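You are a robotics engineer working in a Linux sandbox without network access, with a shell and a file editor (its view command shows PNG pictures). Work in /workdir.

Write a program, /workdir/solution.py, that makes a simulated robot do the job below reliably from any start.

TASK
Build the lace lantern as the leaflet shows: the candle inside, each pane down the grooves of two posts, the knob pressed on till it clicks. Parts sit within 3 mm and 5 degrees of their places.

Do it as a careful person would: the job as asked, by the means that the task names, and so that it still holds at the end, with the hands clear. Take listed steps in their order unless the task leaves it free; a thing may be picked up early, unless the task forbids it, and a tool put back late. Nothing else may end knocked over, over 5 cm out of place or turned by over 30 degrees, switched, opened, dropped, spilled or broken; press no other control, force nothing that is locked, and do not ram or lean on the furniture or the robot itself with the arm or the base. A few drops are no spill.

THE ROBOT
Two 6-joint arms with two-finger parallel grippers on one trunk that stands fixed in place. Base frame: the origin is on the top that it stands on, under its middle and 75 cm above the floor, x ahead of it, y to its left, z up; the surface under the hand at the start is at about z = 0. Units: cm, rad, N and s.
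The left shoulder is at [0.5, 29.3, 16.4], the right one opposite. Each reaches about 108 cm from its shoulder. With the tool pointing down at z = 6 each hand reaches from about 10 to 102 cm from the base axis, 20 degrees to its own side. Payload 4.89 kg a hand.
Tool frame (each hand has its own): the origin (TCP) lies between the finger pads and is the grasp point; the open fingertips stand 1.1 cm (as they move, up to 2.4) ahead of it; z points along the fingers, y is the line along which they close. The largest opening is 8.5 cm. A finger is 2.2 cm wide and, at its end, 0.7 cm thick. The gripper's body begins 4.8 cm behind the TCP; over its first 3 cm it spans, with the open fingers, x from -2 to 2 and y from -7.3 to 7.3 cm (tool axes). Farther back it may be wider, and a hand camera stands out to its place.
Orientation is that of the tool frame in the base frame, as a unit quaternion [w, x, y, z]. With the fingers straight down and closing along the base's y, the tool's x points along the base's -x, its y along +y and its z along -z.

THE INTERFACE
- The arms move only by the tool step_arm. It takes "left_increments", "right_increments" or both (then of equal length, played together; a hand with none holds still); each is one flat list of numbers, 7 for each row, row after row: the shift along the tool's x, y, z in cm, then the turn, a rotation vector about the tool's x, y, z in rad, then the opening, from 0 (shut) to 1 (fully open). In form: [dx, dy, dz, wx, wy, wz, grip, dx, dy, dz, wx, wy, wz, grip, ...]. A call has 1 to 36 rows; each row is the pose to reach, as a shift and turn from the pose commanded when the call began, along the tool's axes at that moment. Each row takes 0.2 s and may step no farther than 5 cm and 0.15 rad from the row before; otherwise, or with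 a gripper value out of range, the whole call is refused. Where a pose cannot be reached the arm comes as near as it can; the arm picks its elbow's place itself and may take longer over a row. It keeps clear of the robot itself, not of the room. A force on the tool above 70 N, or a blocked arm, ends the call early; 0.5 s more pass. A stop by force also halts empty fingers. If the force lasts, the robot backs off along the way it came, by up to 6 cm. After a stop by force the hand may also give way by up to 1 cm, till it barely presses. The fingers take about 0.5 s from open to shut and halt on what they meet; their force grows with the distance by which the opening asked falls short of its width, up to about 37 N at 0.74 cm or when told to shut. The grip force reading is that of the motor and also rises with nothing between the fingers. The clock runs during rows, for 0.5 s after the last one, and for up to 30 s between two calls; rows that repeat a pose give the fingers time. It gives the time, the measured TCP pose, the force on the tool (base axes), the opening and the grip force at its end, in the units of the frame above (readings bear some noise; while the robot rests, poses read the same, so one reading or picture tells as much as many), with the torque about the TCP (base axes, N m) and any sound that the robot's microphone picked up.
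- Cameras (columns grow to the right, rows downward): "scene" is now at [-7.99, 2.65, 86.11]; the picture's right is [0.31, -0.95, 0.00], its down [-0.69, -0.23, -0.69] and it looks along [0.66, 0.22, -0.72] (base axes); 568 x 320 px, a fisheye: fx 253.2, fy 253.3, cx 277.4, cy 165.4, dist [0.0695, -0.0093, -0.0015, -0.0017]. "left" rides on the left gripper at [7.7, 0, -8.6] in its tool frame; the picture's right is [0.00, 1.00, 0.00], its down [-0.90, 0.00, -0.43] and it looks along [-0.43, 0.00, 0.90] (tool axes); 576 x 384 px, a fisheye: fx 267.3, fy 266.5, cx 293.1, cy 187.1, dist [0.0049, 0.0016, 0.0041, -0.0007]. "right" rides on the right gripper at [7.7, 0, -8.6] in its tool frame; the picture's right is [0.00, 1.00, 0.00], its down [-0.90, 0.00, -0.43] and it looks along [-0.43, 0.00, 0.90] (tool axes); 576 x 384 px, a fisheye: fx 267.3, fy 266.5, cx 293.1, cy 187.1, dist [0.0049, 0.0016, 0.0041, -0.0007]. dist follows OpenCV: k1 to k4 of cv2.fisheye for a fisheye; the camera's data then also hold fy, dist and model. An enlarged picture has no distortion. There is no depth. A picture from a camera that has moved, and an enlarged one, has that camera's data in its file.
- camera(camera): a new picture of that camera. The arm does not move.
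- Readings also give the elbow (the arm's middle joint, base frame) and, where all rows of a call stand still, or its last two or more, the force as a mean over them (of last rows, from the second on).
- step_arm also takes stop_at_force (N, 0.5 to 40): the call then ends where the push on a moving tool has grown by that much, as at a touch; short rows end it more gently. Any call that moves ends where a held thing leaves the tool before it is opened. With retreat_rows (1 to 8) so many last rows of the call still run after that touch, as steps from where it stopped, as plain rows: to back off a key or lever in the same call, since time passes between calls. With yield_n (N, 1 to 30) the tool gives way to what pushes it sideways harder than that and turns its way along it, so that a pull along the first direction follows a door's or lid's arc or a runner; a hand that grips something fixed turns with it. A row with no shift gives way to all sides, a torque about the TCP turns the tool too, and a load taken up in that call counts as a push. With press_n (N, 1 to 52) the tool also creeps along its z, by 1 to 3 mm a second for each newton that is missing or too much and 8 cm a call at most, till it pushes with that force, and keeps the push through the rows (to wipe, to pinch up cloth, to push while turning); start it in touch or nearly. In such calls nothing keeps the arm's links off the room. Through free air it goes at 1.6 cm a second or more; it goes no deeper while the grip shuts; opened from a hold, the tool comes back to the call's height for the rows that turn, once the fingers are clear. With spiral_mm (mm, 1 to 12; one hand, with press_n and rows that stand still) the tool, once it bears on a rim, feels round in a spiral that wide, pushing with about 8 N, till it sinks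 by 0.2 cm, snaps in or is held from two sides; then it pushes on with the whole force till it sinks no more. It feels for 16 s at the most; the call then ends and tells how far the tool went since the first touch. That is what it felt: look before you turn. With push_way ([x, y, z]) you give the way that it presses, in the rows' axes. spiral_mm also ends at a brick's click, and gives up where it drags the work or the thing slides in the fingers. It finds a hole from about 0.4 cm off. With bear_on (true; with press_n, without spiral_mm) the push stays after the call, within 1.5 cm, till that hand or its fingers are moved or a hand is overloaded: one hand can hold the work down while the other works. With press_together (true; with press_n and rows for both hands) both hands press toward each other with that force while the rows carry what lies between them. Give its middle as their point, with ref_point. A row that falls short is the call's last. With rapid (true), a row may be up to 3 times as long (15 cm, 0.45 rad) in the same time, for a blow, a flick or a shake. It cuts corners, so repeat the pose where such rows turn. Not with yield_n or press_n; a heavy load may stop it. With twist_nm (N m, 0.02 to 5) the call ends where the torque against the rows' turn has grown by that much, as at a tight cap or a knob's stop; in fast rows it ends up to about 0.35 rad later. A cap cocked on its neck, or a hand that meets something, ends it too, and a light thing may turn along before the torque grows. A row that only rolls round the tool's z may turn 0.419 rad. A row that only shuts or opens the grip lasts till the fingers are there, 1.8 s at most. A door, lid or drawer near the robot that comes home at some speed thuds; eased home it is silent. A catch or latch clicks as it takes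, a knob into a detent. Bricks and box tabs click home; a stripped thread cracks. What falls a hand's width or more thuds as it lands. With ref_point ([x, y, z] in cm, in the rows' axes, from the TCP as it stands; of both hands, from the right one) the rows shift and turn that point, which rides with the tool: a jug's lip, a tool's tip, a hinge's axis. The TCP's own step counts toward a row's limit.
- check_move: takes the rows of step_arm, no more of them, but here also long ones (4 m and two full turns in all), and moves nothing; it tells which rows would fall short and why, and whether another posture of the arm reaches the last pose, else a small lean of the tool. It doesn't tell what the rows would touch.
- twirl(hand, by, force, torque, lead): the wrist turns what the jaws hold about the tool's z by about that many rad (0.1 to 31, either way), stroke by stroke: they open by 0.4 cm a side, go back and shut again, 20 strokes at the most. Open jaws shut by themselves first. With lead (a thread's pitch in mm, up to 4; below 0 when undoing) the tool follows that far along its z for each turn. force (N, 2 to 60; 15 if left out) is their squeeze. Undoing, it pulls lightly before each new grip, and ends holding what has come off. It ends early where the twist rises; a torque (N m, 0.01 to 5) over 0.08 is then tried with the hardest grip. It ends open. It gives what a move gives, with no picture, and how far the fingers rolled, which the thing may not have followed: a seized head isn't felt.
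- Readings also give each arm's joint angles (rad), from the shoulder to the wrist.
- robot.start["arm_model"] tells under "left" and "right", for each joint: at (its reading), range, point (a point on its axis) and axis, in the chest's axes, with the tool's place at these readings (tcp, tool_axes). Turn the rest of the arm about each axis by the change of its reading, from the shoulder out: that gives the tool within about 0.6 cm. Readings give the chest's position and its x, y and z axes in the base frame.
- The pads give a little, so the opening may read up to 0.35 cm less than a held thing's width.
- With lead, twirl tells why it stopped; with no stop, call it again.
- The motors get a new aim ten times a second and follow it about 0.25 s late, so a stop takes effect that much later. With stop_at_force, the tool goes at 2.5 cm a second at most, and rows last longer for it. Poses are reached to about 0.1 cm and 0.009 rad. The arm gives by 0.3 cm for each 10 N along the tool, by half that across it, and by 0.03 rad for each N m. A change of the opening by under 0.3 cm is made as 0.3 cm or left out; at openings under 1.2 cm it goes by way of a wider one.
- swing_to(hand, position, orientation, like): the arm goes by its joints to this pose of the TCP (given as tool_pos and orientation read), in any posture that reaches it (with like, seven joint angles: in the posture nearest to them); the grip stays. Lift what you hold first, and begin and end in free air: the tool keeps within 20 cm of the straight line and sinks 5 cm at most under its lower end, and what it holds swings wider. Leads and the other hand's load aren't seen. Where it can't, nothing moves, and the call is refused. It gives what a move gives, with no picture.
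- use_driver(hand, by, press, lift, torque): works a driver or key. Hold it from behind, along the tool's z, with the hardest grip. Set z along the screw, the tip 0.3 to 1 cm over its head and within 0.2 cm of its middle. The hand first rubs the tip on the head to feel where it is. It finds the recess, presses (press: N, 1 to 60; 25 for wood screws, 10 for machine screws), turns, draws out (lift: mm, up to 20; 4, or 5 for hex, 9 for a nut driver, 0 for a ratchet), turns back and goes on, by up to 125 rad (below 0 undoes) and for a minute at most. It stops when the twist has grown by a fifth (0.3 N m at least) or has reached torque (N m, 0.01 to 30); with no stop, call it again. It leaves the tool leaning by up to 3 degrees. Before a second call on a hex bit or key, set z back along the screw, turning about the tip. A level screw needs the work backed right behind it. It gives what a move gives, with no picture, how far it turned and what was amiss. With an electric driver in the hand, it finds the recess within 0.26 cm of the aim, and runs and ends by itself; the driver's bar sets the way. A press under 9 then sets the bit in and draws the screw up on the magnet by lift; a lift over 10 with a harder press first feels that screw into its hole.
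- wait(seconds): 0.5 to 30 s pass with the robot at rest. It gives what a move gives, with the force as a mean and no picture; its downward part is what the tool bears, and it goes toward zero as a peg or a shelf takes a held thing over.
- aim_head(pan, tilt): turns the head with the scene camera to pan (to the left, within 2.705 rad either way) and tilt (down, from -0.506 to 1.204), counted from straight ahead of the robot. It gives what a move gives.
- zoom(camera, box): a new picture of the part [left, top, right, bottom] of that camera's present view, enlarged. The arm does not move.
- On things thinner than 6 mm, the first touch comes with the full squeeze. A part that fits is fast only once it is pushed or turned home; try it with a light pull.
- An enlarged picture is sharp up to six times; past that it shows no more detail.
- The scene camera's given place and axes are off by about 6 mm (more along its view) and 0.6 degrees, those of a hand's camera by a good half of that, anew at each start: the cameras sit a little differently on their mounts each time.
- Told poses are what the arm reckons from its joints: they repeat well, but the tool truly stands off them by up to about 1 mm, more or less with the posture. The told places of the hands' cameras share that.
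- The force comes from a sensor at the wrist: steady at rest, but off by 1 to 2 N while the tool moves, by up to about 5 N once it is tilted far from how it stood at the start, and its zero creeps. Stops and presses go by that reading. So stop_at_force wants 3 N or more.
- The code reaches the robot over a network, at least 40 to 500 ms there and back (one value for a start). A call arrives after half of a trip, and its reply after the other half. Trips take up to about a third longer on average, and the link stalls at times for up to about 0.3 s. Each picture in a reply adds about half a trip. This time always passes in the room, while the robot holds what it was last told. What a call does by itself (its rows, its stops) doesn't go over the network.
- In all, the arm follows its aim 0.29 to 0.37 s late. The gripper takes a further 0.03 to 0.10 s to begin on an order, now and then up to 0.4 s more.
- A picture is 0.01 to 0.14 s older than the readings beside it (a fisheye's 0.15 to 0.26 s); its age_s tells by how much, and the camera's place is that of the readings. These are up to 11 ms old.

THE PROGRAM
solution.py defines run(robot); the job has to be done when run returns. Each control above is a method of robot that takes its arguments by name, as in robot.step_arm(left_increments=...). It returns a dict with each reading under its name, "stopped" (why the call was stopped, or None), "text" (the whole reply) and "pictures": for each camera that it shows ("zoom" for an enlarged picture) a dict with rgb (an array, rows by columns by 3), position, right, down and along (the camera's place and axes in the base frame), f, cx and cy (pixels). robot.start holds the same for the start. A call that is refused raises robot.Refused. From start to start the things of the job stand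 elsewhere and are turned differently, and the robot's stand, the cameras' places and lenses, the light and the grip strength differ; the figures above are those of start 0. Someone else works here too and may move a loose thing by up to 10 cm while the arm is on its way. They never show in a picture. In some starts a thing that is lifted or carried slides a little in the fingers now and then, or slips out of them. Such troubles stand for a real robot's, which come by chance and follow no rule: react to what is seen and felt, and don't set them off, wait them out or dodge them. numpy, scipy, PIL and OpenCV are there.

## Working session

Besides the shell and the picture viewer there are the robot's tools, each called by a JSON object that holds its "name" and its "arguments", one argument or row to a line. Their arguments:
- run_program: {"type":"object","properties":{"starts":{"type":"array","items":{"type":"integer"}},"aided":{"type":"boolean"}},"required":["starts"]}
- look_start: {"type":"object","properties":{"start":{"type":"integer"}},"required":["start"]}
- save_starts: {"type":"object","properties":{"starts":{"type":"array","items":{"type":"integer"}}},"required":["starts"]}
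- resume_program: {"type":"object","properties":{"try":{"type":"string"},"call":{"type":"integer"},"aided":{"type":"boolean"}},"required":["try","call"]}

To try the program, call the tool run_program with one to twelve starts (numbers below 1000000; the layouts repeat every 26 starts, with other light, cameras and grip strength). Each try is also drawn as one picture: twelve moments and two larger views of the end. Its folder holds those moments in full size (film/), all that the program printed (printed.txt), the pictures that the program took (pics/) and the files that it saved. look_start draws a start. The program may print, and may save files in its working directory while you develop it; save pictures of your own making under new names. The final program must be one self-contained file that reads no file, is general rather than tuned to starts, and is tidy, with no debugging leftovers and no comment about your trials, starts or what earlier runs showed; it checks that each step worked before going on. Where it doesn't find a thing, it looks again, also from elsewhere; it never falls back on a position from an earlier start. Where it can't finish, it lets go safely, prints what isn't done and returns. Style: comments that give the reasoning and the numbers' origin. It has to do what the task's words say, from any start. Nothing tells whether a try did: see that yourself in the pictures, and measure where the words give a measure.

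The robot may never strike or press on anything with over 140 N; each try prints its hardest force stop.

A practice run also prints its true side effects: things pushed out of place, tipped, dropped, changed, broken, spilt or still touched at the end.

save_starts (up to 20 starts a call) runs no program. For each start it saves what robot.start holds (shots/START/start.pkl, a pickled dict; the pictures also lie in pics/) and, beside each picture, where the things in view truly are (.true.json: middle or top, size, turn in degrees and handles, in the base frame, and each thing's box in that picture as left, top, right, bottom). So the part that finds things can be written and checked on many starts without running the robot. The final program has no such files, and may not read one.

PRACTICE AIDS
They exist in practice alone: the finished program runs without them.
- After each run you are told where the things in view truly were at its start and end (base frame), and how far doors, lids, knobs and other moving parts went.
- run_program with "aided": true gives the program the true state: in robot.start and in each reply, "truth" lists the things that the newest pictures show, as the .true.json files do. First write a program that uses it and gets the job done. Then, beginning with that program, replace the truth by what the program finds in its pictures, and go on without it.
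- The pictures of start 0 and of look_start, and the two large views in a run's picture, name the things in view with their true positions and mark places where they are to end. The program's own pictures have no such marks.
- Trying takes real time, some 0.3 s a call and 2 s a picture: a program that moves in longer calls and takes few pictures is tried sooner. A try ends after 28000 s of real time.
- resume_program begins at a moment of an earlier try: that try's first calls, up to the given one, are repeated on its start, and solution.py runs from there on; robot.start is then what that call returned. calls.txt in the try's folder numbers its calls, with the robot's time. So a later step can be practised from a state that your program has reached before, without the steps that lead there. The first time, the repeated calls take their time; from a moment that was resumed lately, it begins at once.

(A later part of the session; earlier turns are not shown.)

{"name": "run_program", "arguments": {
  "starts": [38,40,25,41,42,43,45,46,48,49]
}}

```text
start 38: the program ran to its end; ended at 738 s after 484 calls; force stops 0; side effects: none; picture: runs/026_start38/film.png
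truly, at the start (base frame, cm): lantern base middle [13.7, -10.7, 1.1], turned 41.0 degrees; candle cup middle [29.9, 30.0, 0.9], turned -146.0 degrees; flameless candle middle [7.1, 24.0, 3.2], turned -151.0 degrees; corner post middle [17.3, 10.4, 8.0], turned -68.0 degrees; lace pane middle [30.7, -28.7, 6.6], turned -42.0 degrees; corner post middle [22.9, 12.7, 8.0], turned 22.0 degrees; lace pane middle [33.7, -25.4, 6.6], turned -42.0 degrees; corner post middle [19.6, 4.9, 8.0], turned -68.0 degrees; lace pane middle [36.7, -22.0, 6.6], turned -42.0 degrees; corner post middle [25.1, 7.1, 8.0], turned -158.0 degrees; lace pane middle [39.7, -18.7, 6.6], turned -42.0 degrees; top frame middle [38.5, 2.0, 0.6], turned -77.0 degrees; lantern roof middle [41.4, -43.9, 3.5], turned -80.0 degrees; roof knob middle [49.6, -32.4, 1.6], turned -95.0 degrees; leaflet middle [60.3, -4.8, 13.3], turned -78.0 degrees; pane rack middle [35.2, -23.7, 1.5], turned -42.0 degrees
truly, at the end (base frame, cm): lantern base middle [13.7, -10.7, 1.1], turned 41.0 degrees; corner post middle [6.3, -10.3, 8.0], turned -49.0 degrees; lace pane middle [9.7, -14.2, 8.2], turned -49.0 degrees; corner post middle [13.2, -18.1, 8.0], turned 41.0 degrees; lace pane middle [10.3, -6.8, 8.2], turned -139.0 degrees; corner post middle [21.0, -11.2, 8.0], turned 131.0 degrees; corner post middle [14.1, -3.4, 8.0], turned -139.0 degrees; lace pane middle [17.6, -7.3, 8.2], turned -48.0 degrees; top frame middle [13.6, -10.7, 14.8], turned -139.0 degrees; lantern roof middle [13.7, -10.7, 18.1], turned 131.0 degrees; roof knob middle [20.1, -18.3, 1.4], turned -137.0 degrees
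Trying again: the frame was dropped.
Trying again: the roof was dropped.
Trying again: the base isn't where it was.
Trying again: the knob was dropped.
Trying again: no arm can bring the knob to the lantern.
Trying again: no arm can bring the knob to the lantern.
Trying again: no arm can bring the knob to the lantern.
Trying again: no arm can bring the knob to the lantern.
Trying again: no arm can bring the knob to the lantern.
Trying again: no arm can bring the knob to the lantern.
Trying again: no arm can bring the knob to the lantern.
Stopped: no arm can bring the knob to the lantern.
Not built in: knob.
END real 719 cpu 135 pics 167

start 40: the program ran to its end; ended at 673 s after 376 calls; force stops 0; side effects: ln roof was dropped, not set down; ln frame was dropped, not set down; ln knob was dropped, not set down; picture: runs/026_start40/film.png
truly, at the start (base frame, cm): lantern base middle [30.5, -11.3, 1.1], turned -79.0 degrees; candle cup middle [34.1, 30.9, 0.9], turned 179.0 degrees; flameless candle middle [9.2, 15.6, 3.2], turned 80.0 degrees; corner post middle [14.8, 8.4, 8.0], turned -83.0 degrees; lace pane middle [32.9, -26.6, 6.6], turned -95.0 degrees; corner post middle [20.8, 9.2, 8.0], turned 7.0 degrees; lace pane middle [37.4, -26.9, 6.6], turned -95.0 degrees; corner post middle [15.6, 2.5, 8.0], turned -83.0 degrees; lace pane middle [41.9, -27.3, 6.6], turned -95.0 degrees; corner post middle [21.5, 3.3, 8.0], turned -173.0 degrees; lace pane middle [46.4, -27.6, 6.6], turned -95.0 degrees; top frame middle [38.2, 9.6, 0.6], turned -79.0 degrees; lantern roof middle [44.6, -47.1, 3.5], turned -134.0 degrees; roof knob middle [25.5, -35.4, 1.6], turned -151.0 degrees; leaflet middle [59.7, -1.7, 13.3], turned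 -73.0 degrees; pane rack middle [39.7, -27.1, 1.5], turned -95.0 degrees
truly, at the end (base frame, cm): lantern base middle [30.5, -11.3, 1.1], turned -79.0 degrees; corner post middle [24.4, -7.2, 8.0], turned -79.0 degrees; lace pane middle [31.5, -16.4, 8.2], turned 11.0 degrees; corner post middle [26.4, -17.4, 8.0], turned 11.0 degrees; lace pane middle [29.5, -6.2, 8.2], turned 11.0 degrees; corner post middle [36.6, -15.4, 8.0], turned 102.0 degrees; lace pane middle [35.6, -10.3, 8.2], turned -79.0 degrees; corner post middle [34.6, -5.2, 8.0], turned -169.0 degrees; lace pane middle [25.4, -12.2, 8.2], turned -79.0 degrees; top frame middle [30.5, -11.3, 14.8], turned -79.0 degrees; lantern roof middle [30.5, -11.3, 18.1], turned -79.0 degrees; roof knob middle [32.5, -20.4, 1.6], turned -124.0 degrees; post board middle [18.2, 5.9, 1.1], turned -83.0 degrees
Trying again: the frame was dropped.
Trying again: the roof was dropped.
Trying again: the knob was dropped.
Trying again: no arm can bring the knob to the lantern.
Trying again: no arm can bring the knob to the lantern.
Trying again: no arm can bring the knob to the lantern.
Trying again: no arm can bring the knob to the lantern.
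Trying again: no arm can bring the knob to the lantern.
Trying again: no arm can bring the knob to the lantern.
Trying again: no arm can bring the knob to the lantern.
Stopped: no arm can bring the knob to the lantern.
Not built in: knob.
END real 671 cpu 147 pics 108

start 25: the program ran to its end; ended at 901 s after 480 calls; force stops 0; side effects: none; picture: runs/026_start25/film.png
truly, at the start (base frame, cm): lantern base middle [23.4, -4.2, 1.1], turned -79.0 degrees; candle cup middle [-8.2, 20.3, 0.9], turned -53.0 degrees; flameless candle middle [16.5, 37.4, 3.2], turned -68.0 degrees; corner post middle [11.3, 20.2, 8.0], turned -90.0 degrees; lace pane middle [7.5, -12.3, 6.6], turned -108.0 degrees; corner post middle [17.3, 20.1, 8.0], turned 0.0 degrees; lace pane middle [11.6, -13.7, 6.6], turned -108.0 degrees; corner post middle [11.3, 14.2, 8.0], turned -90.0 degrees; lace pane middle [14.4, -18.8, 6.6], turned -108.0 degrees; corner post middle [17.3, 14.1, 8.0], turned 180.0 degrees; lace pane middle [19.0, -19.4, 6.6], turned -108.0 degrees; top frame middle [31.1, 16.6, 0.6], turned -79.0 degrees; lantern roof middle [33.4, -37.7, 3.5], turned 100.0 degrees; roof knob middle [42.4, -23.6, 1.6], turned 64.0 degrees; leaflet middle [54.1, 0.5, 13.3], turned -80.0 degrees
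truly, at the end (base frame, cm): lantern base middle [23.1, -4.1, 1.1], turned -77.0 degrees; flameless candle middle [23.2, -4.1, 5.6], turned -55.0 degrees; corner post middle [16.9, -0.2, 8.0], turned -77.0 degrees; lace pane middle [28.3, -3.0, 8.2], turned 103.0 degrees; corner post middle [19.2, -10.3, 8.0], turned 13.0 degrees; lace pane middle [24.3, -9.1, 8.2], turned -167.0 degrees; corner post middle [29.4, -8.0, 8.0], turned 103.0 degrees; lace pane middle [18.0, -5.3, 8.2], turned -78.0 degrees; corner post middle [27.1, 2.1, 8.0], turned -167.0 degrees; lace pane middle [21.9, 1.0, 8.2], turned -167.0 degrees; top frame middle [23.2, -4.1, 14.8], turned -77.0 degrees; lantern roof middle [33.0, -21.3, 2.6], turned -33.0 degrees; roof knob middle [42.4, -23.6, 1.6], turned 64.0 degrees; pane rack middle [10.4, -16.1, 1.5], turned -108.0 degrees
Trying again: the right arm stopped short (None).
Trying again: the pane has turned in the fingers.
Trying again: the pane doesn't go home.
Trying again: the frame was dropped.
Trying again: the roof was dropped.
Trying again: no arm can bring the roof to the lantern.
Trying again: no arm can bring the roof to the lantern.
Trying again: no arm can bring the roof to the lantern.
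Trying again: no arm can bring the roof to the lantern.
Trying again: no arm can bring the roof to the lantern.
Trying again: no arm can bring the roof to the lantern.
Trying again: no arm can bring the roof to the lantern.
Stopped: no arm can bring the roof to the lantern.
Not built in: roof, knob.
END real 807 cpu 120 pics 123

start 41: the program ran to its end; ended at 503 s after 336 calls; force stops 0; side effects: none; picture: runs/026_start41/film.png
truly, at the start (base frame, cm): lantern base middle [16.1, -13.9, 1.1], turned -41.0 degrees; candle cup middle [14.5, 2.7, 0.9], turned -80.0 degrees; flameless candle middle [38.3, 38.5, 3.2], turned -74.0 degrees; corner post middle [17.5, 16.6, 8.0], turned -63.0 degrees; lace pane middle [30.6, -26.6, 6.6], turned -84.0 degrees; corner post middle [22.9, 19.4, 8.0], turned 27.0 degrees; lace pane middle [35.0, -26.2, 6.6], turned -84.0 degrees; corner post middle [20.3, 11.3, 8.0], turned -63.0 degrees; lace pane middle [39.5, -25.7, 6.6], turned -84.0 degrees; corner post middle [25.6, 14.0, 8.0], turned -153.0 degrees; lace pane middle [44.0, -25.3, 6.6], turned -84.0 degrees; top frame middle [38.2, 16.6, 0.6], turned -79.0 degrees; lantern roof middle [59.9, -40.3, 3.5], turned -47.0 degrees; roof knob middle [16.6, -38.3, 1.6], turned 9.0 degrees; leaflet middle [60.2, -0.8, 13.3], turned -81.0 degrees; pane rack middle [37.3, -26.0, 1.5], turned -84.0 degrees
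truly, at the end (base frame, cm): lantern base middle [16.1, -13.9, 1.1], turned -41.0 degrees; flameless candle middle [16.1, -13.9, 5.6], turned -144.0 degrees; corner post middle [8.8, -14.5, 8.0], turned -41.0 degrees; lace pane middle [20.1, -17.2, 8.2], turned -130.0 degrees; corner post middle [16.7, -21.3, 8.0], turned 49.0 degrees; lace pane middle [19.5, -9.9, 8.2], turned -40.0 degrees; corner post middle [15.6, -6.6, 8.0], turned -131.0 degrees; lace pane middle [12.7, -17.8, 8.2], turned -41.0 degrees; corner post middle [23.5, -13.4, 8.0], turned 139.0 degrees; lace pane middle [12.2, -10.5, 8.2], turned -130.0 degrees; top frame middle [16.1, -14.0, 14.8], turned -131.0 degrees; lantern roof middle [31.6, -14.4, 2.6], turned -172.0 degrees; roof knob middle [16.6, -38.3, 1.6], turned 9.0 degrees; leaflet middle [60.2, -0.8, 13.3], turned -81.0 degrees
Trying again: the frame was dropped.
Trying again: the roof was dropped.
Trying again: no arm can bring the roof to the lantern.
Trying again: no arm can bring the roof to the lantern.
Trying again: no arm can bring the roof to the lantern.
Trying again: no arm can bring the roof to the lantern.
Trying again: no arm can bring the roof to the lantern.
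Trying again: no arm can bring the roof to the lantern.
Trying again: no arm can bring the roof to the lantern.
Stopped: no arm can bring the roof to the lantern.
Not built in: roof, knob.
END real 515 cpu 79 pics 99

start 42: the program ran to its end; ended at 481 s after 334 calls; force stops 0; side effects: none; picture: runs/026_start42/film.png
truly, at the start (base frame, cm): lantern base middle [30.5, -4.2, 1.1], turned -79.0 degrees; candle cup middle [23.6, 37.4, 0.9], turned 127.0 degrees; flameless candle middle [9.3, 6.1, 3.2], turned -159.0 degrees; corner post middle [18.6, 18.6, 8.0], turned -88.0 degrees; lace pane middle [28.9, -27.2, 6.6], turned -44.0 degrees; corner post middle [24.6, 18.8, 8.0], turned 2.0 degrees; lace pane middle [32.0, -24.0, 6.6], turned -44.0 degrees; corner post middle [18.9, 12.6, 8.0], turned -88.0 degrees; lace pane middle [35.2, -20.8, 6.6], turned -44.0 degrees; corner post middle [24.9, 12.8, 8.0], turned -178.0 degrees; lace pane middle [38.3, -17.5, 6.6], turned -44.0 degrees; top frame middle [38.2, 16.6, 0.6], turned -79.0 degrees; lantern roof middle [46.3, -33.5, 3.5], turned -128.0 degrees; roof knob middle [15.6, -11.8, 1.6], turned 140.0 degrees; leaflet middle [57.8, 6.1, 13.3], turned -88.0 degrees; pane rack middle [33.6, -22.4, 1.5], turned -44.0 degrees
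truly, at the end (base frame, cm): lantern base middle [30.5, -4.2, 1.1], turned -79.0 degrees; candle cup middle [30.5, -4.2, 2.5], turned 48.0 degrees; flameless candle middle [30.6, -4.2, 5.6], turned -178.0 degrees; corner post middle [36.6, -8.3, 8.0], turned 101.0 degrees; lace pane middle [25.4, -5.2, 8.2], turned -79.0 degrees; corner post middle [26.4, -10.3, 8.0], turned 12.0 degrees; lace pane middle [35.6, -3.2, 8.2], turned -79.0 degrees; corner post middle [24.4, -0.1, 8.0], turned -79.0 degrees; corner post middle [34.6, 1.9, 8.0], turned -169.0 degrees; lace pane middle [29.5, 0.9, 8.2], turned 11.0 degrees; top frame middle [30.6, -4.3, 14.8], turned -79.0 degrees; lantern roof middle [34.9, -2.2, 18.9], turned -166.0 degrees; roof knob middle [15.6, -11.8, 1.6], turned 140.0 degrees; leaflet middle [57.8, 6.1, 13.3], turned -88.0 degrees
Trying again: the frame was dropped.
Trying again: the roof was dropped.
Trying again: no arm can bring the roof to the lantern.
Trying again: no arm can bring the roof to the lantern.
Trying again: no arm can bring the roof to the lantern.
Trying again: no arm can bring the roof to the lantern.
Trying again: no arm can bring the roof to the lantern.
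Trying again: no arm can bring the roof to the lantern.
Trying again: no arm can bring the roof to the lantern.
Stopped: no arm can bring the roof to the lantern.
Not built in: roof, knob.
END real 622 cpu 119 pics 95

start 43: the program ran to its end; ended at 436 s after 284 calls; force stops 0; side effects: none; picture: runs/026_start43/film.png
truly, at the start (base frame, cm): lantern base middle [30.5, -11.3, 1.1], turned -79.0 degrees; candle cup middle [32.9, 32.1, 0.9], turned 149.0 degrees; flameless candle middle [26.4, 18.5, 3.2], turned 35.0 degrees; corner post middle [17.1, 11.5, 8.0], turned -106.0 degrees; lace pane middle [34.8, -32.0, 6.6], turned -75.0 degrees; corner post middle [22.9, 9.8, 8.0], turned -16.0 degrees; lace pane middle [39.2, -30.8, 6.6], turned -75.0 degrees; corner post middle [15.4, 5.7, 8.0], turned -106.0 degrees; lace pane middle [43.5, -29.7, 6.6], turned -75.0 degrees; corner post middle [21.2, 4.1, 8.0], turned 164.0 degrees; lace pane middle [47.9, -28.5, 6.6], turned -75.0 degrees; top frame middle [38.2, 9.6, 0.6], turned -79.0 degrees; lantern roof middle [44.9, -52.1, 3.5], turned 132.0 degrees; roof knob middle [23.3, -39.2, 1.6], turned 22.0 degrees; leaflet middle [59.6, -1.1, 13.3], turned -73.0 degrees; post board middle [19.1, 7.8, 1.1], turned -106.0 degrees
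truly, at the end (base frame, cm): lantern base middle [30.5, -11.3, 1.1], turned -79.0 degrees; candle cup middle [30.6, -11.3, 2.5], turned 129.0 degrees; flameless candle middle [30.6, -11.4, 5.6], turned 16.0 degrees; corner post middle [26.4, -17.4, 8.0], turned 11.0 degrees; lace pane middle [31.4, -16.5, 8.2], turned 11.0 degrees; corner post middle [24.4, -7.2, 8.0], turned -80.0 degrees; lace pane middle [35.8, -10.3, 8.2], turned -80.0 degrees; corner post middle [34.9, -5.1, 8.0], turned -169.0 degrees; lace pane middle [29.5, -6.2, 8.2], turned 12.0 degrees; corner post middle [36.7, -15.4, 8.0], turned 101.0 degrees; lace pane middle [25.4, -12.3, 8.2], turned -79.0 degrees; top frame middle [34.4, -3.9, 10.2], turned -40.0 degrees; lantern roof middle [44.9, -52.1, 3.5], turned 132.0 degrees; roof knob middle [23.3, -39.2, 1.6], turned 22.0 degrees
Trying again: the frame was dropped.
Trying again: no arm can bring the frame to the lantern.
Trying again: no arm can bring the frame to the lantern.
Trying again: no arm can bring the frame to the lantern.
Trying again: no arm can bring the frame to the lantern.
Trying again: no arm can bring the frame to the lantern.
Trying again: no arm can bring the frame to the lantern.
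Trying again: no arm can bring the frame to the lantern.
Stopped: no arm can bring the frame to the lantern.
Not built in: frame, roof, knob.
END real 517 cpu 104 pics 84

start 45: the program ran to its end; ended at 521 s after 378 calls; force stops 0; side effects: none; picture: runs/026_start45/film.png
truly, at the start (base frame, cm): lantern base middle [23.0, -4.8, 1.1], turned -50.0 degrees; candle cup middle [-0.3, 25.4, 0.9], turned 115.0 degrees; flameless candle middle [12.2, 29.6, 3.2], turned 118.0 degrees; corner post middle [10.7, 9.9, 8.0], turned -48.0 degrees; lace pane middle [20.3, -31.0, 6.6], turned -49.0 degrees; corner post middle [15.1, 13.9, 8.0], turned 42.0 degrees; lace pane middle [23.7, -28.0, 6.6], turned -49.0 degrees; corner post middle [14.7, 5.4, 8.0], turned -48.0 degrees; lace pane middle [27.1, -25.1, 6.6], turned -49.0 degrees; corner post middle [19.2, 9.4, 8.0], turned -138.0 degrees; lace pane middle [30.5, -22.1, 6.6], turned -49.0 degrees; top frame middle [28.9, 24.8, 0.6], turned 122.0 degrees; lantern roof middle [43.7, -31.4, 3.5], turned 24.0 degrees; roof knob middle [7.3, -4.9, 1.6], turned 47.0 degrees; leaflet middle [54.2, 1.8, 13.3], turned -79.0 degrees; pane rack middle [25.4, -26.5, 1.5], turned -49.0 degrees
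truly, at the end (base frame, cm): lantern base middle [23.0, -4.8, 1.1], turned -50.0 degrees; flameless candle middle [23.1, -4.9, 5.6], turned 128.0 degrees; corner post middle [30.4, -5.5, 8.0], turned 130.0 degrees; lace pane middle [26.4, -8.7, 8.2], turned -140.0 degrees; corner post middle [22.3, -12.1, 8.0], turned 39.0 degrees; lace pane middle [19.7, -0.9, 8.2], turned 40.0 degrees; corner post middle [15.7, -4.2, 8.0], turned -49.0 degrees; lace pane middle [19.0, -8.1, 8.2], turned -50.0 degrees; corner post middle [23.7, 2.5, 8.0], turned -140.0 degrees; lace pane middle [27.0, -1.5, 8.2], turned -50.0 degrees; top frame middle [23.0, -4.8, 14.8], turned 130.0 degrees; lantern roof middle [23.0, -4.8, 18.1], turned 130.0 degrees; roof knob middle [7.3, -4.9, 1.6], turned 47.0 degrees
Trying again: the left arm has no clear way.
Trying again: the left arm has no clear way.
Trying again: the frame was dropped.
Trying again: the left arm has no clear way.
Trying again: the left arm has no clear way.
Trying again: the roof was dropped.
Trying again: the left arm has no clear way.
Trying again: the left arm has no clear way.
Trying again: the left arm has no clear way.
Trying again: the left arm has no clear way.
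Trying again: the left arm has no clear way.
Trying again: the left arm has no clear way.
Trying again: the left arm has no clear way.
Trying again: the left arm has no clear way.
Trying again: the left arm has no clear way.
Trying again: the left arm has no clear way.
Stopped: the left arm has no clear way.
Not built in: knob.
END real 442 cpu 51 pics 109

start 46: the program ran to its end; ended at 503 s after 354 calls; force stops 0; side effects: none; picture: runs/026_start46/film.png
truly, at the start (base frame, cm): lantern base middle [30.5, -4.2, 1.1], turned -79.0 degrees; candle cup middle [21.5, 24.9, 0.9], turned -28.0 degrees; flameless candle middle [8.1, 22.3, 3.2], turned 60.0 degrees; corner post middle [11.5, 7.5, 8.0], turned -65.0 degrees; lace pane middle [27.0, -22.8, 6.6], turned -68.0 degrees; corner post middle [16.9, 10.1, 8.0], turned 25.0 degrees; lace pane middle [31.2, -21.1, 6.6], turned -68.0 degrees; corner post middle [14.0, 2.1, 8.0], turned -65.0 degrees; lace pane middle [35.4, -19.4, 6.6], turned -68.0 degrees; corner post middle [19.5, 4.7, 8.0], turned -155.0 degrees; lace pane middle [39.5, -17.7, 6.6], turned -68.0 degrees; top frame middle [38.2, 16.6, 0.6], turned -79.0 degrees; lantern roof middle [41.7, -41.9, 3.5], turned 85.0 degrees; roof knob middle [47.8, -27.3, 1.6], turned 137.0 degrees; leaflet middle [59.9, 0.0, 13.3], turned -80.0 degrees
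truly, at the end (base frame, cm): lantern base middle [30.5, -4.2, 1.1], turned -79.0 degrees; flameless candle middle [30.5, -4.2, 5.6], turned 11.0 degrees; corner post middle [36.6, -8.3, 8.0], turned 101.0 degrees; lace pane middle [31.5, -9.4, 8.2], turned 11.0 degrees; corner post middle [26.4, -10.3, 8.0], turned 11.0 degrees; lace pane middle [29.5, 0.9, 8.2], turned 11.0 degrees; corner post middle [24.4, -0.1, 8.0], turned -79.0 degrees; lace pane middle [25.4, -5.2, 8.2], turned -79.0 degrees; corner post middle [34.6, 1.9, 8.0], turned -168.0 degrees; lace pane middle [35.6, -3.2, 8.2], turned -79.0 degrees; top frame middle [30.4, -4.2, 14.8], turned -79.0 degrees; lantern roof middle [44.8, -25.8, 6.4], turned 93.0 degrees
Trying again: the frame was dropped.
Trying again: the roof isn't where it was.
Trying again: the roof was dropped.
Trying again: no arm can bring the roof to the lantern.
Trying again: no arm can bring the roof to the lantern.
Trying again: no arm can bring the roof to the lantern.
Trying again: no arm can bring the roof to the lantern.
Trying again: no arm can bring the roof to the lantern.
Trying again: no arm can bring the roof to the lantern.
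Stopped: no arm can bring the roof to the lantern.
Not built in: roof, knob.
END real 595 cpu 107 pics 104

start 48: the program ran to its end; ended at 519 s after 360 calls; force stops 0; side effects: none; picture: runs/026_start48/film.png
truly, at the start (base frame, cm): lantern base middle [21.0, -21.8, 1.1], turned 40.0 degrees; candle cup middle [11.4, 12.8, 0.9], turned -13.0 degrees; flameless candle middle [20.3, 17.6, 3.2], turned -91.0 degrees; corner post middle [24.1, 4.8, 8.0], turned -68.0 degrees; lace pane middle [32.5, -31.9, 6.6], turned -76.0 degrees; corner post middle [29.7, 7.1, 8.0], turned 22.0 degrees; lace pane middle [36.9, -30.9, 6.6], turned -76.0 degrees; corner post middle [26.4, -0.8, 8.0], turned -68.0 degrees; lace pane middle [41.3, -29.8, 6.6], turned -76.0 degrees; corner post middle [31.9, 1.5, 8.0], turned -158.0 degrees; lace pane middle [45.6, -28.7, 6.6], turned -76.0 degrees; top frame middle [44.4, 16.9, 0.6], turned -52.0 degrees; lantern roof middle [55.1, -44.4, 3.5], turned -49.0 degrees; roof knob middle [46.5, -51.6, 1.6], turned 23.0 degrees; leaflet middle [64.2, -10.1, 13.3], turned -75.0 degrees; post board middle [28.0, 3.1, 1.1], turned -68.0 degrees
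truly, at the end (base frame, cm): lantern base middle [21.0, -21.8, 1.1], turned 40.0 degrees; corner post middle [20.3, -29.1, 8.0], turned 39.0 degrees; lace pane middle [16.9, -25.2, 8.2], turned -50.0 degrees; corner post middle [13.6, -21.1, 8.0], turned -50.0 degrees; lace pane middle [17.6, -17.7, 8.2], turned -140.0 degrees; corner post middle [21.7, -14.4, 8.0], turned -140.0 degrees; top frame middle [20.9, -21.8, 14.8], turned -140.0 degrees; lantern roof middle [21.0, -21.8, 18.1], turned -140.0 degrees; roof knob middle [5.0, -4.6, 1.4], turned -119.0 degrees
Trying again: the frame was dropped.
Trying again: the roof was dropped.
Trying again: the knob was dropped.
Trying again: no arm can bring the knob to the lantern.
Trying again: no arm can bring the knob to the lantern.
Trying again: no arm can bring the knob to the lantern.
Trying again: no arm can bring the knob to the lantern.
Trying again: no arm can bring the knob to the lantern.
Trying again: no arm can bring the knob to the lantern.
Trying again: no arm can bring the knob to the lantern.
Stopped: no arm can bring the knob to the lantern.
Not built in: knob.
END real 639 cpu 120 pics 105

start 49: the program ran to its end; ended at 504 s after 335 calls; force stops 0; side effects: none; picture: runs/026_start49/film.png
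truly, at the start (base frame, cm): lantern base middle [30.5, -4.2, 1.1], turned -65.0 degrees; candle cup middle [7.0, 20.9, 0.9], turned 175.0 degrees; flameless candle middle [9.9, 30.2, 3.2], turned 90.0 degrees; corner post middle [18.5, 15.8, 8.0], turned -79.0 degrees; lace pane middle [28.9, -25.2, 6.6], turned -64.0 degrees; corner post middle [24.3, 17.0, 8.0], turned 11.0 degrees; lace pane middle [33.0, -23.2, 6.6], turned -64.0 degrees; corner post middle [19.6, 10.0, 8.0], turned -79.0 degrees; lace pane middle [37.0, -21.2, 6.6], turned -64.0 degrees; corner post middle [25.5, 11.1, 8.0], turned -169.0 degrees; lace pane middle [41.0, -19.2, 6.6], turned -64.0 degrees; top frame middle [33.7, 26.0, 0.6], turned 128.0 degrees; lantern roof middle [53.3, -39.5, 3.5], turned 114.0 degrees; leaflet middle [57.5, 0.7, 13.3], turned -76.0 degrees
truly, at the end (base frame, cm): lantern base middle [30.5, -4.2, 1.1], turned -65.0 degrees; corner post middle [28.0, -11.1, 8.0], turned 25.0 degrees; lace pane middle [28.4, 0.5, 8.2], turned 26.0 degrees; corner post middle [23.6, -1.7, 8.0], turned -65.0 degrees; lace pane middle [25.8, -6.4, 8.2], turned -64.0 degrees; corner post middle [33.0, 2.8, 8.0], turned -155.0 degrees; top frame middle [30.6, -4.2, 14.8], turned 115.0 degrees; lantern roof middle [30.4, -3.9, 18.6], turned -154.0 degrees; roof knob middle [22.6, -29.6, 1.6], turned 158.0 degrees
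Trying again: the frame was dropped.
Trying again: the roof was dropped.
Trying again: no arm can bring the roof to the lantern.
Trying again: no arm can bring the roof to the lantern.
Trying again: no arm can bring the roof to the lantern.
Trying again: no arm can bring the roof to the lantern.
Trying again: no arm can bring the roof to the lantern.
Trying again: no arm can bring the roof to the lantern.
Trying again: no arm can bring the roof to the lantern.
Stopped: no arm can bring the roof to the lantern.
Not built in: roof, knob.
END real 614 cpu 115 pics 96
```

```bash
cd /workdir/runs; grep "fetch\|Trying\|deliver\|STATE\|CHECK\|EXTRA" 026_start45/log.txt | cut -c1-150 | awk '$1>180' | grep -v "STATE post\|STATE pane" | head -70; grep -h "SOUGHT\|DROP" 026_*/log.txt | cut -c1-140
```

```text
 180.7 c152 deliver post right to base width 1.79 [22.33 -12.21 12.79 yaw -50.1 tilt 0.0]
 197.9 c163 fetch post right [10.65 9.84 12.87 yaw -48.0 tilt 0.2]
 210.1 c173 deliver post right to base width 1.79 [30.31 -5.50 12.79 yaw 129.8 tilt 0.0]
 231.2 c186 fetch pane right [30.40 -22.13 11.07 yaw 130.9 tilt 0.2]
 243.6 c196 deliver pane right to base width 0.27 [27.01 -1.48 12.68 yaw 129.9 tilt 0.0]
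 267.3 c209 fetch pane right [27.11 -25.15 11.11 yaw 130.6 tilt 0.1]
 279.7 c219 deliver pane right to base width 0.27 [19.04 -8.16 12.68 yaw 129.9 tilt 0.0]
 303.5 c232 fetch pane right [23.71 -28.06 11.15 yaw 130.7 tilt 0.1]
 315.8 c242 deliver pane right to base width 0.27 [19.67 -0.82 12.68 yaw -140.1 tilt 0.0]
 341.0 c255 fetch pane left [20.37 -31.05 11.10 yaw 130.6 tilt 0.2]
 346.8 c257 Trying again: the left arm has no clear way.
 346.8 c257 fetch pane left [20.27 -30.93 11.21 yaw 130.6 tilt 14.2]
 348.7 c259 Trying again: the left arm has no clear way.
 348.7 c259 fetch pane right [20.17 -30.81 11.19 yaw -49.3 tilt 28.5]
 361.6 c269 deliver pane right to base width 0.3 [26.58 -8.60 12.78 yaw -140.1 tilt 28.6]
 387.1 c282 STATE frame
 387.1 c282 fetch frame right [31.57 20.38 2.48 yaw -148.2 tilt 0.0]
 405.9 c296 Trying again: the frame was dropped.
 413.1 c305 STATE frame
 413.1 c305 fetch frame left [28.32 0.00 18.05 yaw 123.7 tilt 6.5]
 420.1 c307 Trying again: the left arm has no clear way.
 420.1 c307 STATE frame
 420.1 c307 fetch frame left [19.72 -5.72 16.88 yaw 123.7 tilt 6.5]
 422.6 c309 Trying again: the left arm has no clear way.
 422.6 c309 STATE frame
 422.6 c309 fetch frame right [26.91 -7.19 17.41 yaw -146.4 tilt 6.5]
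 436.6 c319 deliver frame right to base width 2.58 [26.33 -8.78 16.68 yaw -140.2 tilt 0.0]
 449.4 c330 STATE roof
 449.4 c330 fetch roof right [43.41 -31.27 6.60 yaw 159.1 tilt 0.0]
 465.8 c343   EXTRA {'heard': 'thud'}
 467.1 c344 Trying again: the roof was dropped.
 476.5 c353 STATE roof
 476.5 c353 fetch roof left [38.76 -17.23 6.60 yaw 122.2 tilt 0.0]
 476.5 c353 Trying again: the left arm has no clear way.
 476.5 c353 STATE roof
 476.5 c353 fetch roof left [38.76 -17.23 6.60 yaw 167.2 tilt 0.0]
 476.5 c353 Trying again: the left arm has no clear way.
 476.5 c353 STATE roof
 476.5 c353 fetch roof right [38.76 -17.23 6.60 yaw 77.2 tilt 0.0]
 491.1 c363 deliver roof right to base width 2.55 [23.03 -4.84 21.10 yaw 174.8 tilt 0.0]
 508.7 c374 STATE knob
 508.7 c374 fetch knob left [7.36 -5.31 2.94 yaw 90.0 tilt 28.6]
 515.2 c376 Trying again: the left arm has no clear way.
 515.2 c376 STATE knob
 515.2 c376 fetch knob left [7.36 -5.31 2.94 yaw -90.0 tilt 28.6]
 515.2 c376 Trying again: the left arm has no clear way.
 515.2 c376 STATE knob
 515.2 c376 fetch knob left [7.36 -5.31 2.94 yaw 90.0 tilt 28.6]
 515.2 c376 Trying again: the left arm has no clear way.
 515.2 c376 STATE knob
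 515.2 c376 fetch knob left [7.36 -5.31 2.94 yaw 90.0 tilt 28.6]
 515.2 c376 Trying again: the left arm has no clear way.
 515.2 c376 STATE knob
 515.2 c376 fetch knob left [7.36 -5.31 2.94 yaw -90.0 tilt 28.6]
 515.2 c376 Trying again: the left arm has no clear way.
 515.2 c376 STATE knob
 515.2 c376 fetch knob left [7.36 -5.31 2.94 yaw -90.0 tilt 28.6]
 515.2 c376 Trying again: the left arm has no clear way.
 515.2 c376 STATE knob
 515.2 c376 fetch knob left [7.36 -5.31 2.94 yaw 90.0 tilt 28.6]
 515.2 c376 Trying again: the left arm has no clear way.
 515.2 c376 STATE knob
 515.2 c376 fetch knob left [7.36 -5.31 2.94 yaw -90.0 tilt 28.6]
 515.2 c376 Trying again: the left arm has no clear way.
 791.6 c419 DROP frame u 0.84 at [23.82 -3.07 17.19 yaw 12.5 tilt 0.3]
 806.4 c432 SOUGHT frame [23.81 -3.23 15.33 yaw -77.2 tilt 0.0] true tilt 0 middle [23.81 -3.23 15.93] looks 4
 856.8 c467 DROP roof u 0.39 at [32.14 -13.77 18.32 yaw 12.0 tilt 0.2]
 868.1 c478 SOUGHT roof [34.39 -19.17 5.25 yaw -123.5 tilt 45.2] true tilt 135 middle [ 33.02 -21.25   2.79] looks 4
 413.0 c265 DROP frame u 0.17 at [17.96 -9.77 19.06 yaw -38.9 tilt 0.2]
 450.2 c294 SOUGHT frame [19.27 -8.53 14.32 yaw 144.6 tilt 0.2] true tilt 0 middle [19.27 -8.53 14.92] looks 12
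 507.6 c333 DROP roof u 0.15 at [34.18 -36.31 12.02 yaw -7.8 tilt 1.5]
 566.7 c376 SOUGHT roof [33.81 -37.41 0.96 yaw 83.7 tilt 14.0] true tilt 14 middle [ 33.71 -38.26   4.35] looks 20
 682.1 c463 DROP knob u 0.20 at [19.30 -16.34 24.24 yaw -16.0 tilt 0.2]
 704.6 c482 SOUGHT knob [21.42 -19.23 1.39 yaw -145.5 tilt 88.0] true tilt 92 middle [ 20.34 -18.1    1.34] looks 8
 470.2 c268 DROP frame u 0.26 at [38.22 9.53 17.50 yaw 11.0 tilt 0.3]
 486.0 c279 SOUGHT frame [38.27 8.86 -0.22 yaw -78.8 tilt 0.4] true tilt 0 middle [38.27  8.86  0.38] looks 4
 549.6 c316 DROP roof u 0.34 at [45.53 -39.35 19.41 yaw 56.6 tilt 0.2]
 562.2 c327 SOUGHT roof [45.15 -37.14 0.76 yaw -33.0 tilt 11.1] true tilt 11 middle [ 45.05 -37.81   4.19] looks 4
 620.0 c360 DROP knob u 0.22 at [32.60 -20.44 18.44 yaw 28.0 tilt 0.1]
 639.0 c374 SOUGHT knob [32.50 -20.32 0.14 yaw -104.9 tilt 1.1] true tilt 1 middle [ 32.5  -20.29   1.71] looks 5
 377.4 c262 DROP frame u 0.13 at [29.68 -2.72 16.45 yaw -19.6 tilt 0.3]
 395.6 c277 SOUGHT frame [30.22 -2.82 -0.04 yaw -109.7 tilt 0.2] true tilt 0 middle [30.21 -2.82  0.56] looks 6
 445.9 c312 DROP roof u 0.14 at [29.43 -23.39 18.20 yaw -18.8 tilt 5.5]
 470.2 c334 SOUGHT roof [34.17 -14.22 5.08 yaw 7.6 tilt 45.0] true tilt 135 middle [ 31.72 -14.57   2.61] looks 9
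 381.2 c275 DROP frame u 0.58 at [29.98 -4.47 17.03 yaw 11.2 tilt 0.2]
 391.6 c286 SOUGHT frame [29.68 -4.25 15.34 yaw 99.6 tilt 0.4] true tilt 0 middle [29.68 -4.25 15.94] looks 4
 435.5 c321 DROP roof u 0.09 at [34.85 -2.18 19.81 yaw 13.6 tilt 0.2]
 448.3 c332 SOUGHT roof [34.84 -2.19 17.69 yaw -76.4 tilt 0.3] true tilt 180 middle [34.83 -2.21 14.19] looks 4
 384.5 c265 DROP frame u 0.05 at [33.32 -6.98 20.08 yaw 10.8 tilt 0.1]
 403.0 c282 SOUGHT frame [34.59 -3.30 10.33 yaw 140.3 tilt 74.5] true tilt 105 middle [34.28 -3.79 10.17] looks 6
 403.1 c294 DROP frame u 0.45 at [24.49 -1.89 19.69 yaw 39.0 tilt 0.1]
 413.1 c305 SOUGHT frame [24.24 -2.68 15.00 yaw -56.3 tilt 6.5] true tilt 6 middle [24.19 -2.73 15.6 ] looks 4
 464.1 c342 DROP roof u 0.19 at [39.70 -19.05 15.97 yaw 30.5 tilt 0.3]
 476.5 c353 SOUGHT roof [38.76 -17.23 -0.17 yaw 32.2 tilt 0.5] true tilt 0 middle [ 38.74 -17.21   3.33] looks 4
 374.8 c268 DROP frame u 0.64 at [29.82 -4.01 16.63 yaw 10.9 tilt 0.3]
 403.5 c292 SOUGHT frame [29.87 -4.13 15.16 yaw -168.5 tilt 0.1] true tilt 0 middle [29.87 -4.13 15.76] looks 9
 459.4 c341 DROP roof u 0.11 at [47.14 -26.86 15.94 yaw 1.3 tilt 0.1]
 470.4 c352 SOUGHT roof [44.98 -25.77 4.90 yaw 3.2 tilt 6.5] true tilt 173 middle [ 45.38 -25.77   1.43] looks 4
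 364.5 c264 DROP frame u 0.77 at [20.83 -22.06 17.00 yaw -50.4 tilt 0.3]
 375.9 c275 SOUGHT frame [20.94 -21.77 14.32 yaw -140.4 tilt 0.3] true tilt 0 middle [ 20.94 -21.77  14.92] looks 4
 394.7 c288 DROP roof u 0.53 at [21.56 -21.07 18.37 yaw 39.6 tilt 0.1]
 413.3 c305 SOUGHT roof [21.85 -21.15 15.07 yaw 40.9 tilt 5.5] true tilt 6 middle [ 21.59 -21.36  18.55] looks 6
 462.0 c339 DROP knob u 0.60 at [19.95 -22.19 24.28 yaw -20.3 tilt 0.2]
 486.4 c358 SOUGHT knob [3.62 -4.00 1.61 yaw -118.9 tilt 88.7] true tilt 91 middle [ 4.99 -4.75  1.57] looks 8
 383.1 c266 DROP frame u 0.83 at [30.94 -5.05 18.04 yaw 25.3 tilt 0.2]
 401.7 c284 SOUGHT frame [31.44 -6.30 15.04 yaw 116.1 tilt 7.3] true tilt 7 middle [31.4  -6.23 15.63] looks 7
 460.1 c322 DROP roof u 0.68 at [30.04 -3.64 17.01 yaw 115.3 tilt 0.4]
 471.0 c333 SOUGHT roof [30.45 -3.72 17.60 yaw -153.8 tilt 3.3] true tilt 177 middle [30.4  -3.52 14.11] looks 4
```

```bash
cd /workdir/runs; grep -v "faces\|STATE\|confirm" 026_start25/log.txt | cut -c1-170 | sed -n '/fetch pane/,/fetch frame/p' | grep -v "basex\|locate#" | head -42
```

```text
 254.2 c190 fetch pane right [14.26 -17.79 11.11 yaw -107.9 tilt 2.2]
 257.8 c193   anding#73 p68 pane rackx5 fit 0.65 col 0.94 d [-0.11 -4.72 -0.09] [ 0.  0. -1.] -> [12.89 -16.88 -0.09 yaw 72.0 tilt 0.0]
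 260.9 c196   stored#74 p69 panex1 fit 0.51 col 0.78 d [ 0.42  0.07 -0.08] [12. -0.  0.] -> [13.90 -17.22 0.53 yaw 72.0 tilt 3.3]
 268.8 c200 deliver pane right to base width 0.28 [18.33 -5.24 12.68 yaw -79.0 tilt 0.0]
 272.1 c203   e_held#75 p70 panex1 fit 0.43 col 0.78 d [0.65 0.03 0.16] [ -5. 129.  -1.] -> [18.55 -6.66 18.72 yaw 101.2 tilt 7.3]
 276.4 c206   e_held#77 p71 panex1 fit 0.43 col 0.78 d [-0.   -0.   -0.03] [ 1. -1. -1.] -> [18.37 -5.18 15.90 yaw 101.3 tilt 0.1]
 289.7 c210    touched pane proud 0.38 aside (0, 0) force [-0.5  0.6  1.2]
 291.4 c211    pushed proud 0.31 force [-0.2  1.   1. ]
 297.9 c213   e_held#79 p72 panex1 fit 0.46 col 0.78 d [ 0.08 -0.03 -0.04] [ 1. 10. -2.] -> [18.38 -5.40 15.94 yaw 101.1 tilt 0.7]
 311.7 c217    touched pane proud 0.34 aside (0, 0) force [0.3 1.4 0.6]
 313.4 c218    pushed proud 0.28 force [-0.1  0.9  0.3]
 316.9 c221 fetch pane right [11.54 -13.64 11.08 yaw -107.9 tilt 2.1]
 319.8 c224   anding#83 p74 pane rackx4 fit 0.42 col 0.68 d [-0.06  0.92  0.01] [  0.   0. -84.] -> [12.00 -16.66 0.01 yaw 67.2 tilt 0.0]
 322.6 c227   stored#84 p75 panex1 fit 0.51 col 0.67 d [ 2.59  0.38 -0.  ] [40.  0.  4.] -> [6.20 -9.16 0.68 yaw 71.9 tilt 4.8]
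 330.7 c231 deliver pane right to base width 0.28 [24.46 -9.31 12.68 yaw -169.0 tilt 0.0]
 334.7 c234   e_held#85 p76 panex1 fit 0.46 col 0.89 d [1.45 0.01 0.59] [  4. 239.  -8.] -> [21.69 -9.94 18.52 yaw 11.4 tilt 13.6]
 334.7 c234 Trying again: the pane has turned in the fingers.
 334.7 c234 deliver pane right to base width 0.28 [22.68 0.90 13.47 yaw -169.4 tilt 13.7]
 337.9 c237   e_held#86 p77 panex1 fit 0.45 col 0.89 d [-0.02  0.    0.01] [-1. -0. -1.] -> [22.50 0.90 18.90 yaw 11.1 tilt 0.2]
 342.5 c240   e_held#88 p78 panex1 fit 0.44 col 0.89 d [-0.   -0.01 -0.  ] [1. 0. 1.] -> [22.51 0.89 15.97 yaw 11.1 tilt 0.1]
 356.1 c244    touched pane proud 0.47 aside (0, 0) force [4.8 0.8 0.7]
 357.8 c245    pushed proud 0.39 force [3.5 0.3 0.4]
 364.3 c247   e_held#90 p79 panex1 fit 0.47 col 0.89 d [ 0.14 -0.02 -0.2 ] [ 1. 33. -5.] -> [21.95 0.76 16.05 yaw 11.0 tilt 1.9]
 377.7 c251    touched pane proud 0.55 aside (0, 0) force [4.9 0.4 0.2]
 379.6 c252    pushed proud 0.50 force [3.5 1.3 0. ]
 386.0 c254   e_held#92 p80 panex1 fit 0.44 col 0.89 d [ 0.18  0.   -0.27] [-3. 25.  1.] -> [21.81 0.76 16.07 yaw 11.7 tilt 1.2]
 399.8 c258    touched pane proud 0.67 aside (0.13, 0.13) force [4.7 0.1 0.8]
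 401.5 c259    pushed proud 0.60 force [ 4.4 -0.1  0.6]
 408.0 c261   e_held#94 p81 panex1 fit 0.46 col 0.89 d [ 0.13  0.   -0.14] [0. 9. 1.] -> [21.82 1.01 16.04 yaw 12.1 tilt 0.4]
 421.6 c265    touched pane proud 0.62 aside (-0.13, -0.13) force [4.2 0.8 0.2]
 423.3 c266    pushed proud 0.57 force [4.1 1.7 0.8]
 429.7 c268   e_held#96 p82 panex1 fit 0.49 col 0.89 d [ 0.06 -0.01 -0.22] [-1. 31. -2.] -> [21.49 0.81 16.11 yaw 12.7 tilt 1.7]
 443.2 c272    touched pane proud 0.77 aside (0.13, -0.13) force [2.8 1.1 1. ]
 444.9 c273    pushed proud 0.70 force [3.3 1.1 0.9]
 451.4 c275   e_held#98 p83 panex1 fit 0.51 col 0.89 d [ 0.18  0.02 -0.14] [-1. -0.  2.] -> [21.84 0.75 16.02 yaw 12.5 tilt 0.1]
 464.6 c279    touched pane proud 0.71 aside (-0.13, 0.13) force [3.6 1.1 0.1]
 466.3 c280    pushed proud 0.64 force [3.7 0.2 1.3]
 472.7 c282   e_held#100 p84 panex1 fit 0.50 col 0.89 d [ 0.1  -0.01 -0.13] [-1.  9.  2.] -> [21.56 1.02 16.00 yaw 12.8 tilt 0.5]
 486.5 c286    touched pane proud 0.59 aside (0.3, 0) force [ 0.7  0.8 -0.3]
 488.3 c287    pushed proud 0.50 force [ 1.   0.5 -0.4]
 494.8 c289   e_held#102 p85 panex1 fit 0.53 col 0.89 d [ 0.2  -0.02 -0.23] [ 1. 16.  1.] -> [21.85 0.88 16.08 yaw 12.7 tilt 0.8]
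 508.5 c293    touched pane proud 0.66 aside (-0.3, 0) force [2.7 0.3 0. ]
```

```bash
cd /workdir/dev; wc -l *.py; cat build.sh; cat drop.txt; cat p0_head.py p1_geom.py
```

```text
    47 base.py
    24 col1.py
    34 e1.py
   271 e2.py
    35 e3.py
    43 e4.py
     5 ed.py
  1742 last_build.py
    16 lib.py
    43 meas1.py
    25 meas2.py
    71 meas3.py
    67 meas4.py
    13 meas5.py
    19 meas6.py
    15 mont.py
     1 p0_head.py
    67 p1_geom.py
   274 p2_view.py
   254 p3_parts.py
   214 p4_reach.py
   388 p5_find.py
   230 p6_arm.py
   293 p7_room.py
   335 p8_job.py
   215 p8_plan.py
   134 p9_debug.py
    13 slides.py
     8 st.py
    11 t_25.py
    12 t_col.py
    12 t_f0.py
    75 t_f1.py
    14 t_f2.py
    21 t_kin.py
    17 t_off.py
    40 t_pane0.py
    23 t_pane1.py
    15 t_pane2.py
    22 t_plan.py
    10 t_seed.py
    63 t_self.py
     9 t_way.py
    18 t_x.py
    21 truth.py
    16 util.py
    23 x_fing.py
    12 x_jam.py
  5330 total
#!/bin/bash
cd /workdir/dev
cat p0_head.py p1_geom.py p2_view.py p3_parts.py p4_reach.py p5_find.py p6_arm.py p7_room.py p8_plan.py p8_job.py > /workdir/solution.py
if [ "$1" != final ]; then cat p9_debug.py >> /workdir/solution.py; fi
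python3 -c "import ast;ast.parse(open('/workdir/solution.py').read())"; wc -l /workdir/solution.py
frame roof knob
"""Builds the lace lantern."""
import contextlib
import copy
import itertools

import cv2
import numpy as np
from numpy.linalg import inv as inverse
from scipy.spatial.transform import Rotation

# --------------------------------------------------------------------------
# Poses: 4 x 4 matrices, in cm
# --------------------------------------------------------------------------

UP = np.array([0.0, 0.0, 1.0])
QUARTER = np.pi / 2


def pose(position=(0, 0, 0), turn=(0, 0, 0)):
    """The pose at a position, turned by a rotation vector."""
    T = np.eye(4)
    angle = np.linalg.norm(turn)
    if angle > 0:
        T[:3, :3] = cv2.Rodrigues(np.asarray(turn, float))[0]
    T[:3, 3] = position
    return T


def level(x, y, z, yaw=0.0):
    return pose((x, y, z), (0, 0, yaw))


def carry(T, points):
    return np.asarray(points, float) @ T[:3, :3].T + T[:3, 3]


def shifted(T, shift):
    result = T.copy()
    result[:3, 3] += shift
    return result


def turn_of(T):
    return Rotation.from_matrix(T[:3, :3]).as_rotvec()


def yaw_of(T):
    return np.arctan2(T[1, 0], T[0, 0])


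def tilt_of(T):
    return np.arccos(np.clip(T[2, 2], -1, 1))


def wrap(angle, period=2 * np.pi):
    return (angle + period / 2) % period - period / 2


def unit(vectors):
    vectors = np.asarray(vectors, float)
    return vectors / np.maximum(np.linalg.norm(vectors, axis=-1, keepdims=True), 1e-12)


def fingers_down(position, yaw, lean=0.0):
    """Tool pose with the fingers down; its camera is on the side opposite to the heading `yaw`.

    A positive lean turns the fingers, about their closing line, toward the camera's side."""
    return level(*position, yaw) @ pose(turn=(0, np.pi + lean, 0))
```

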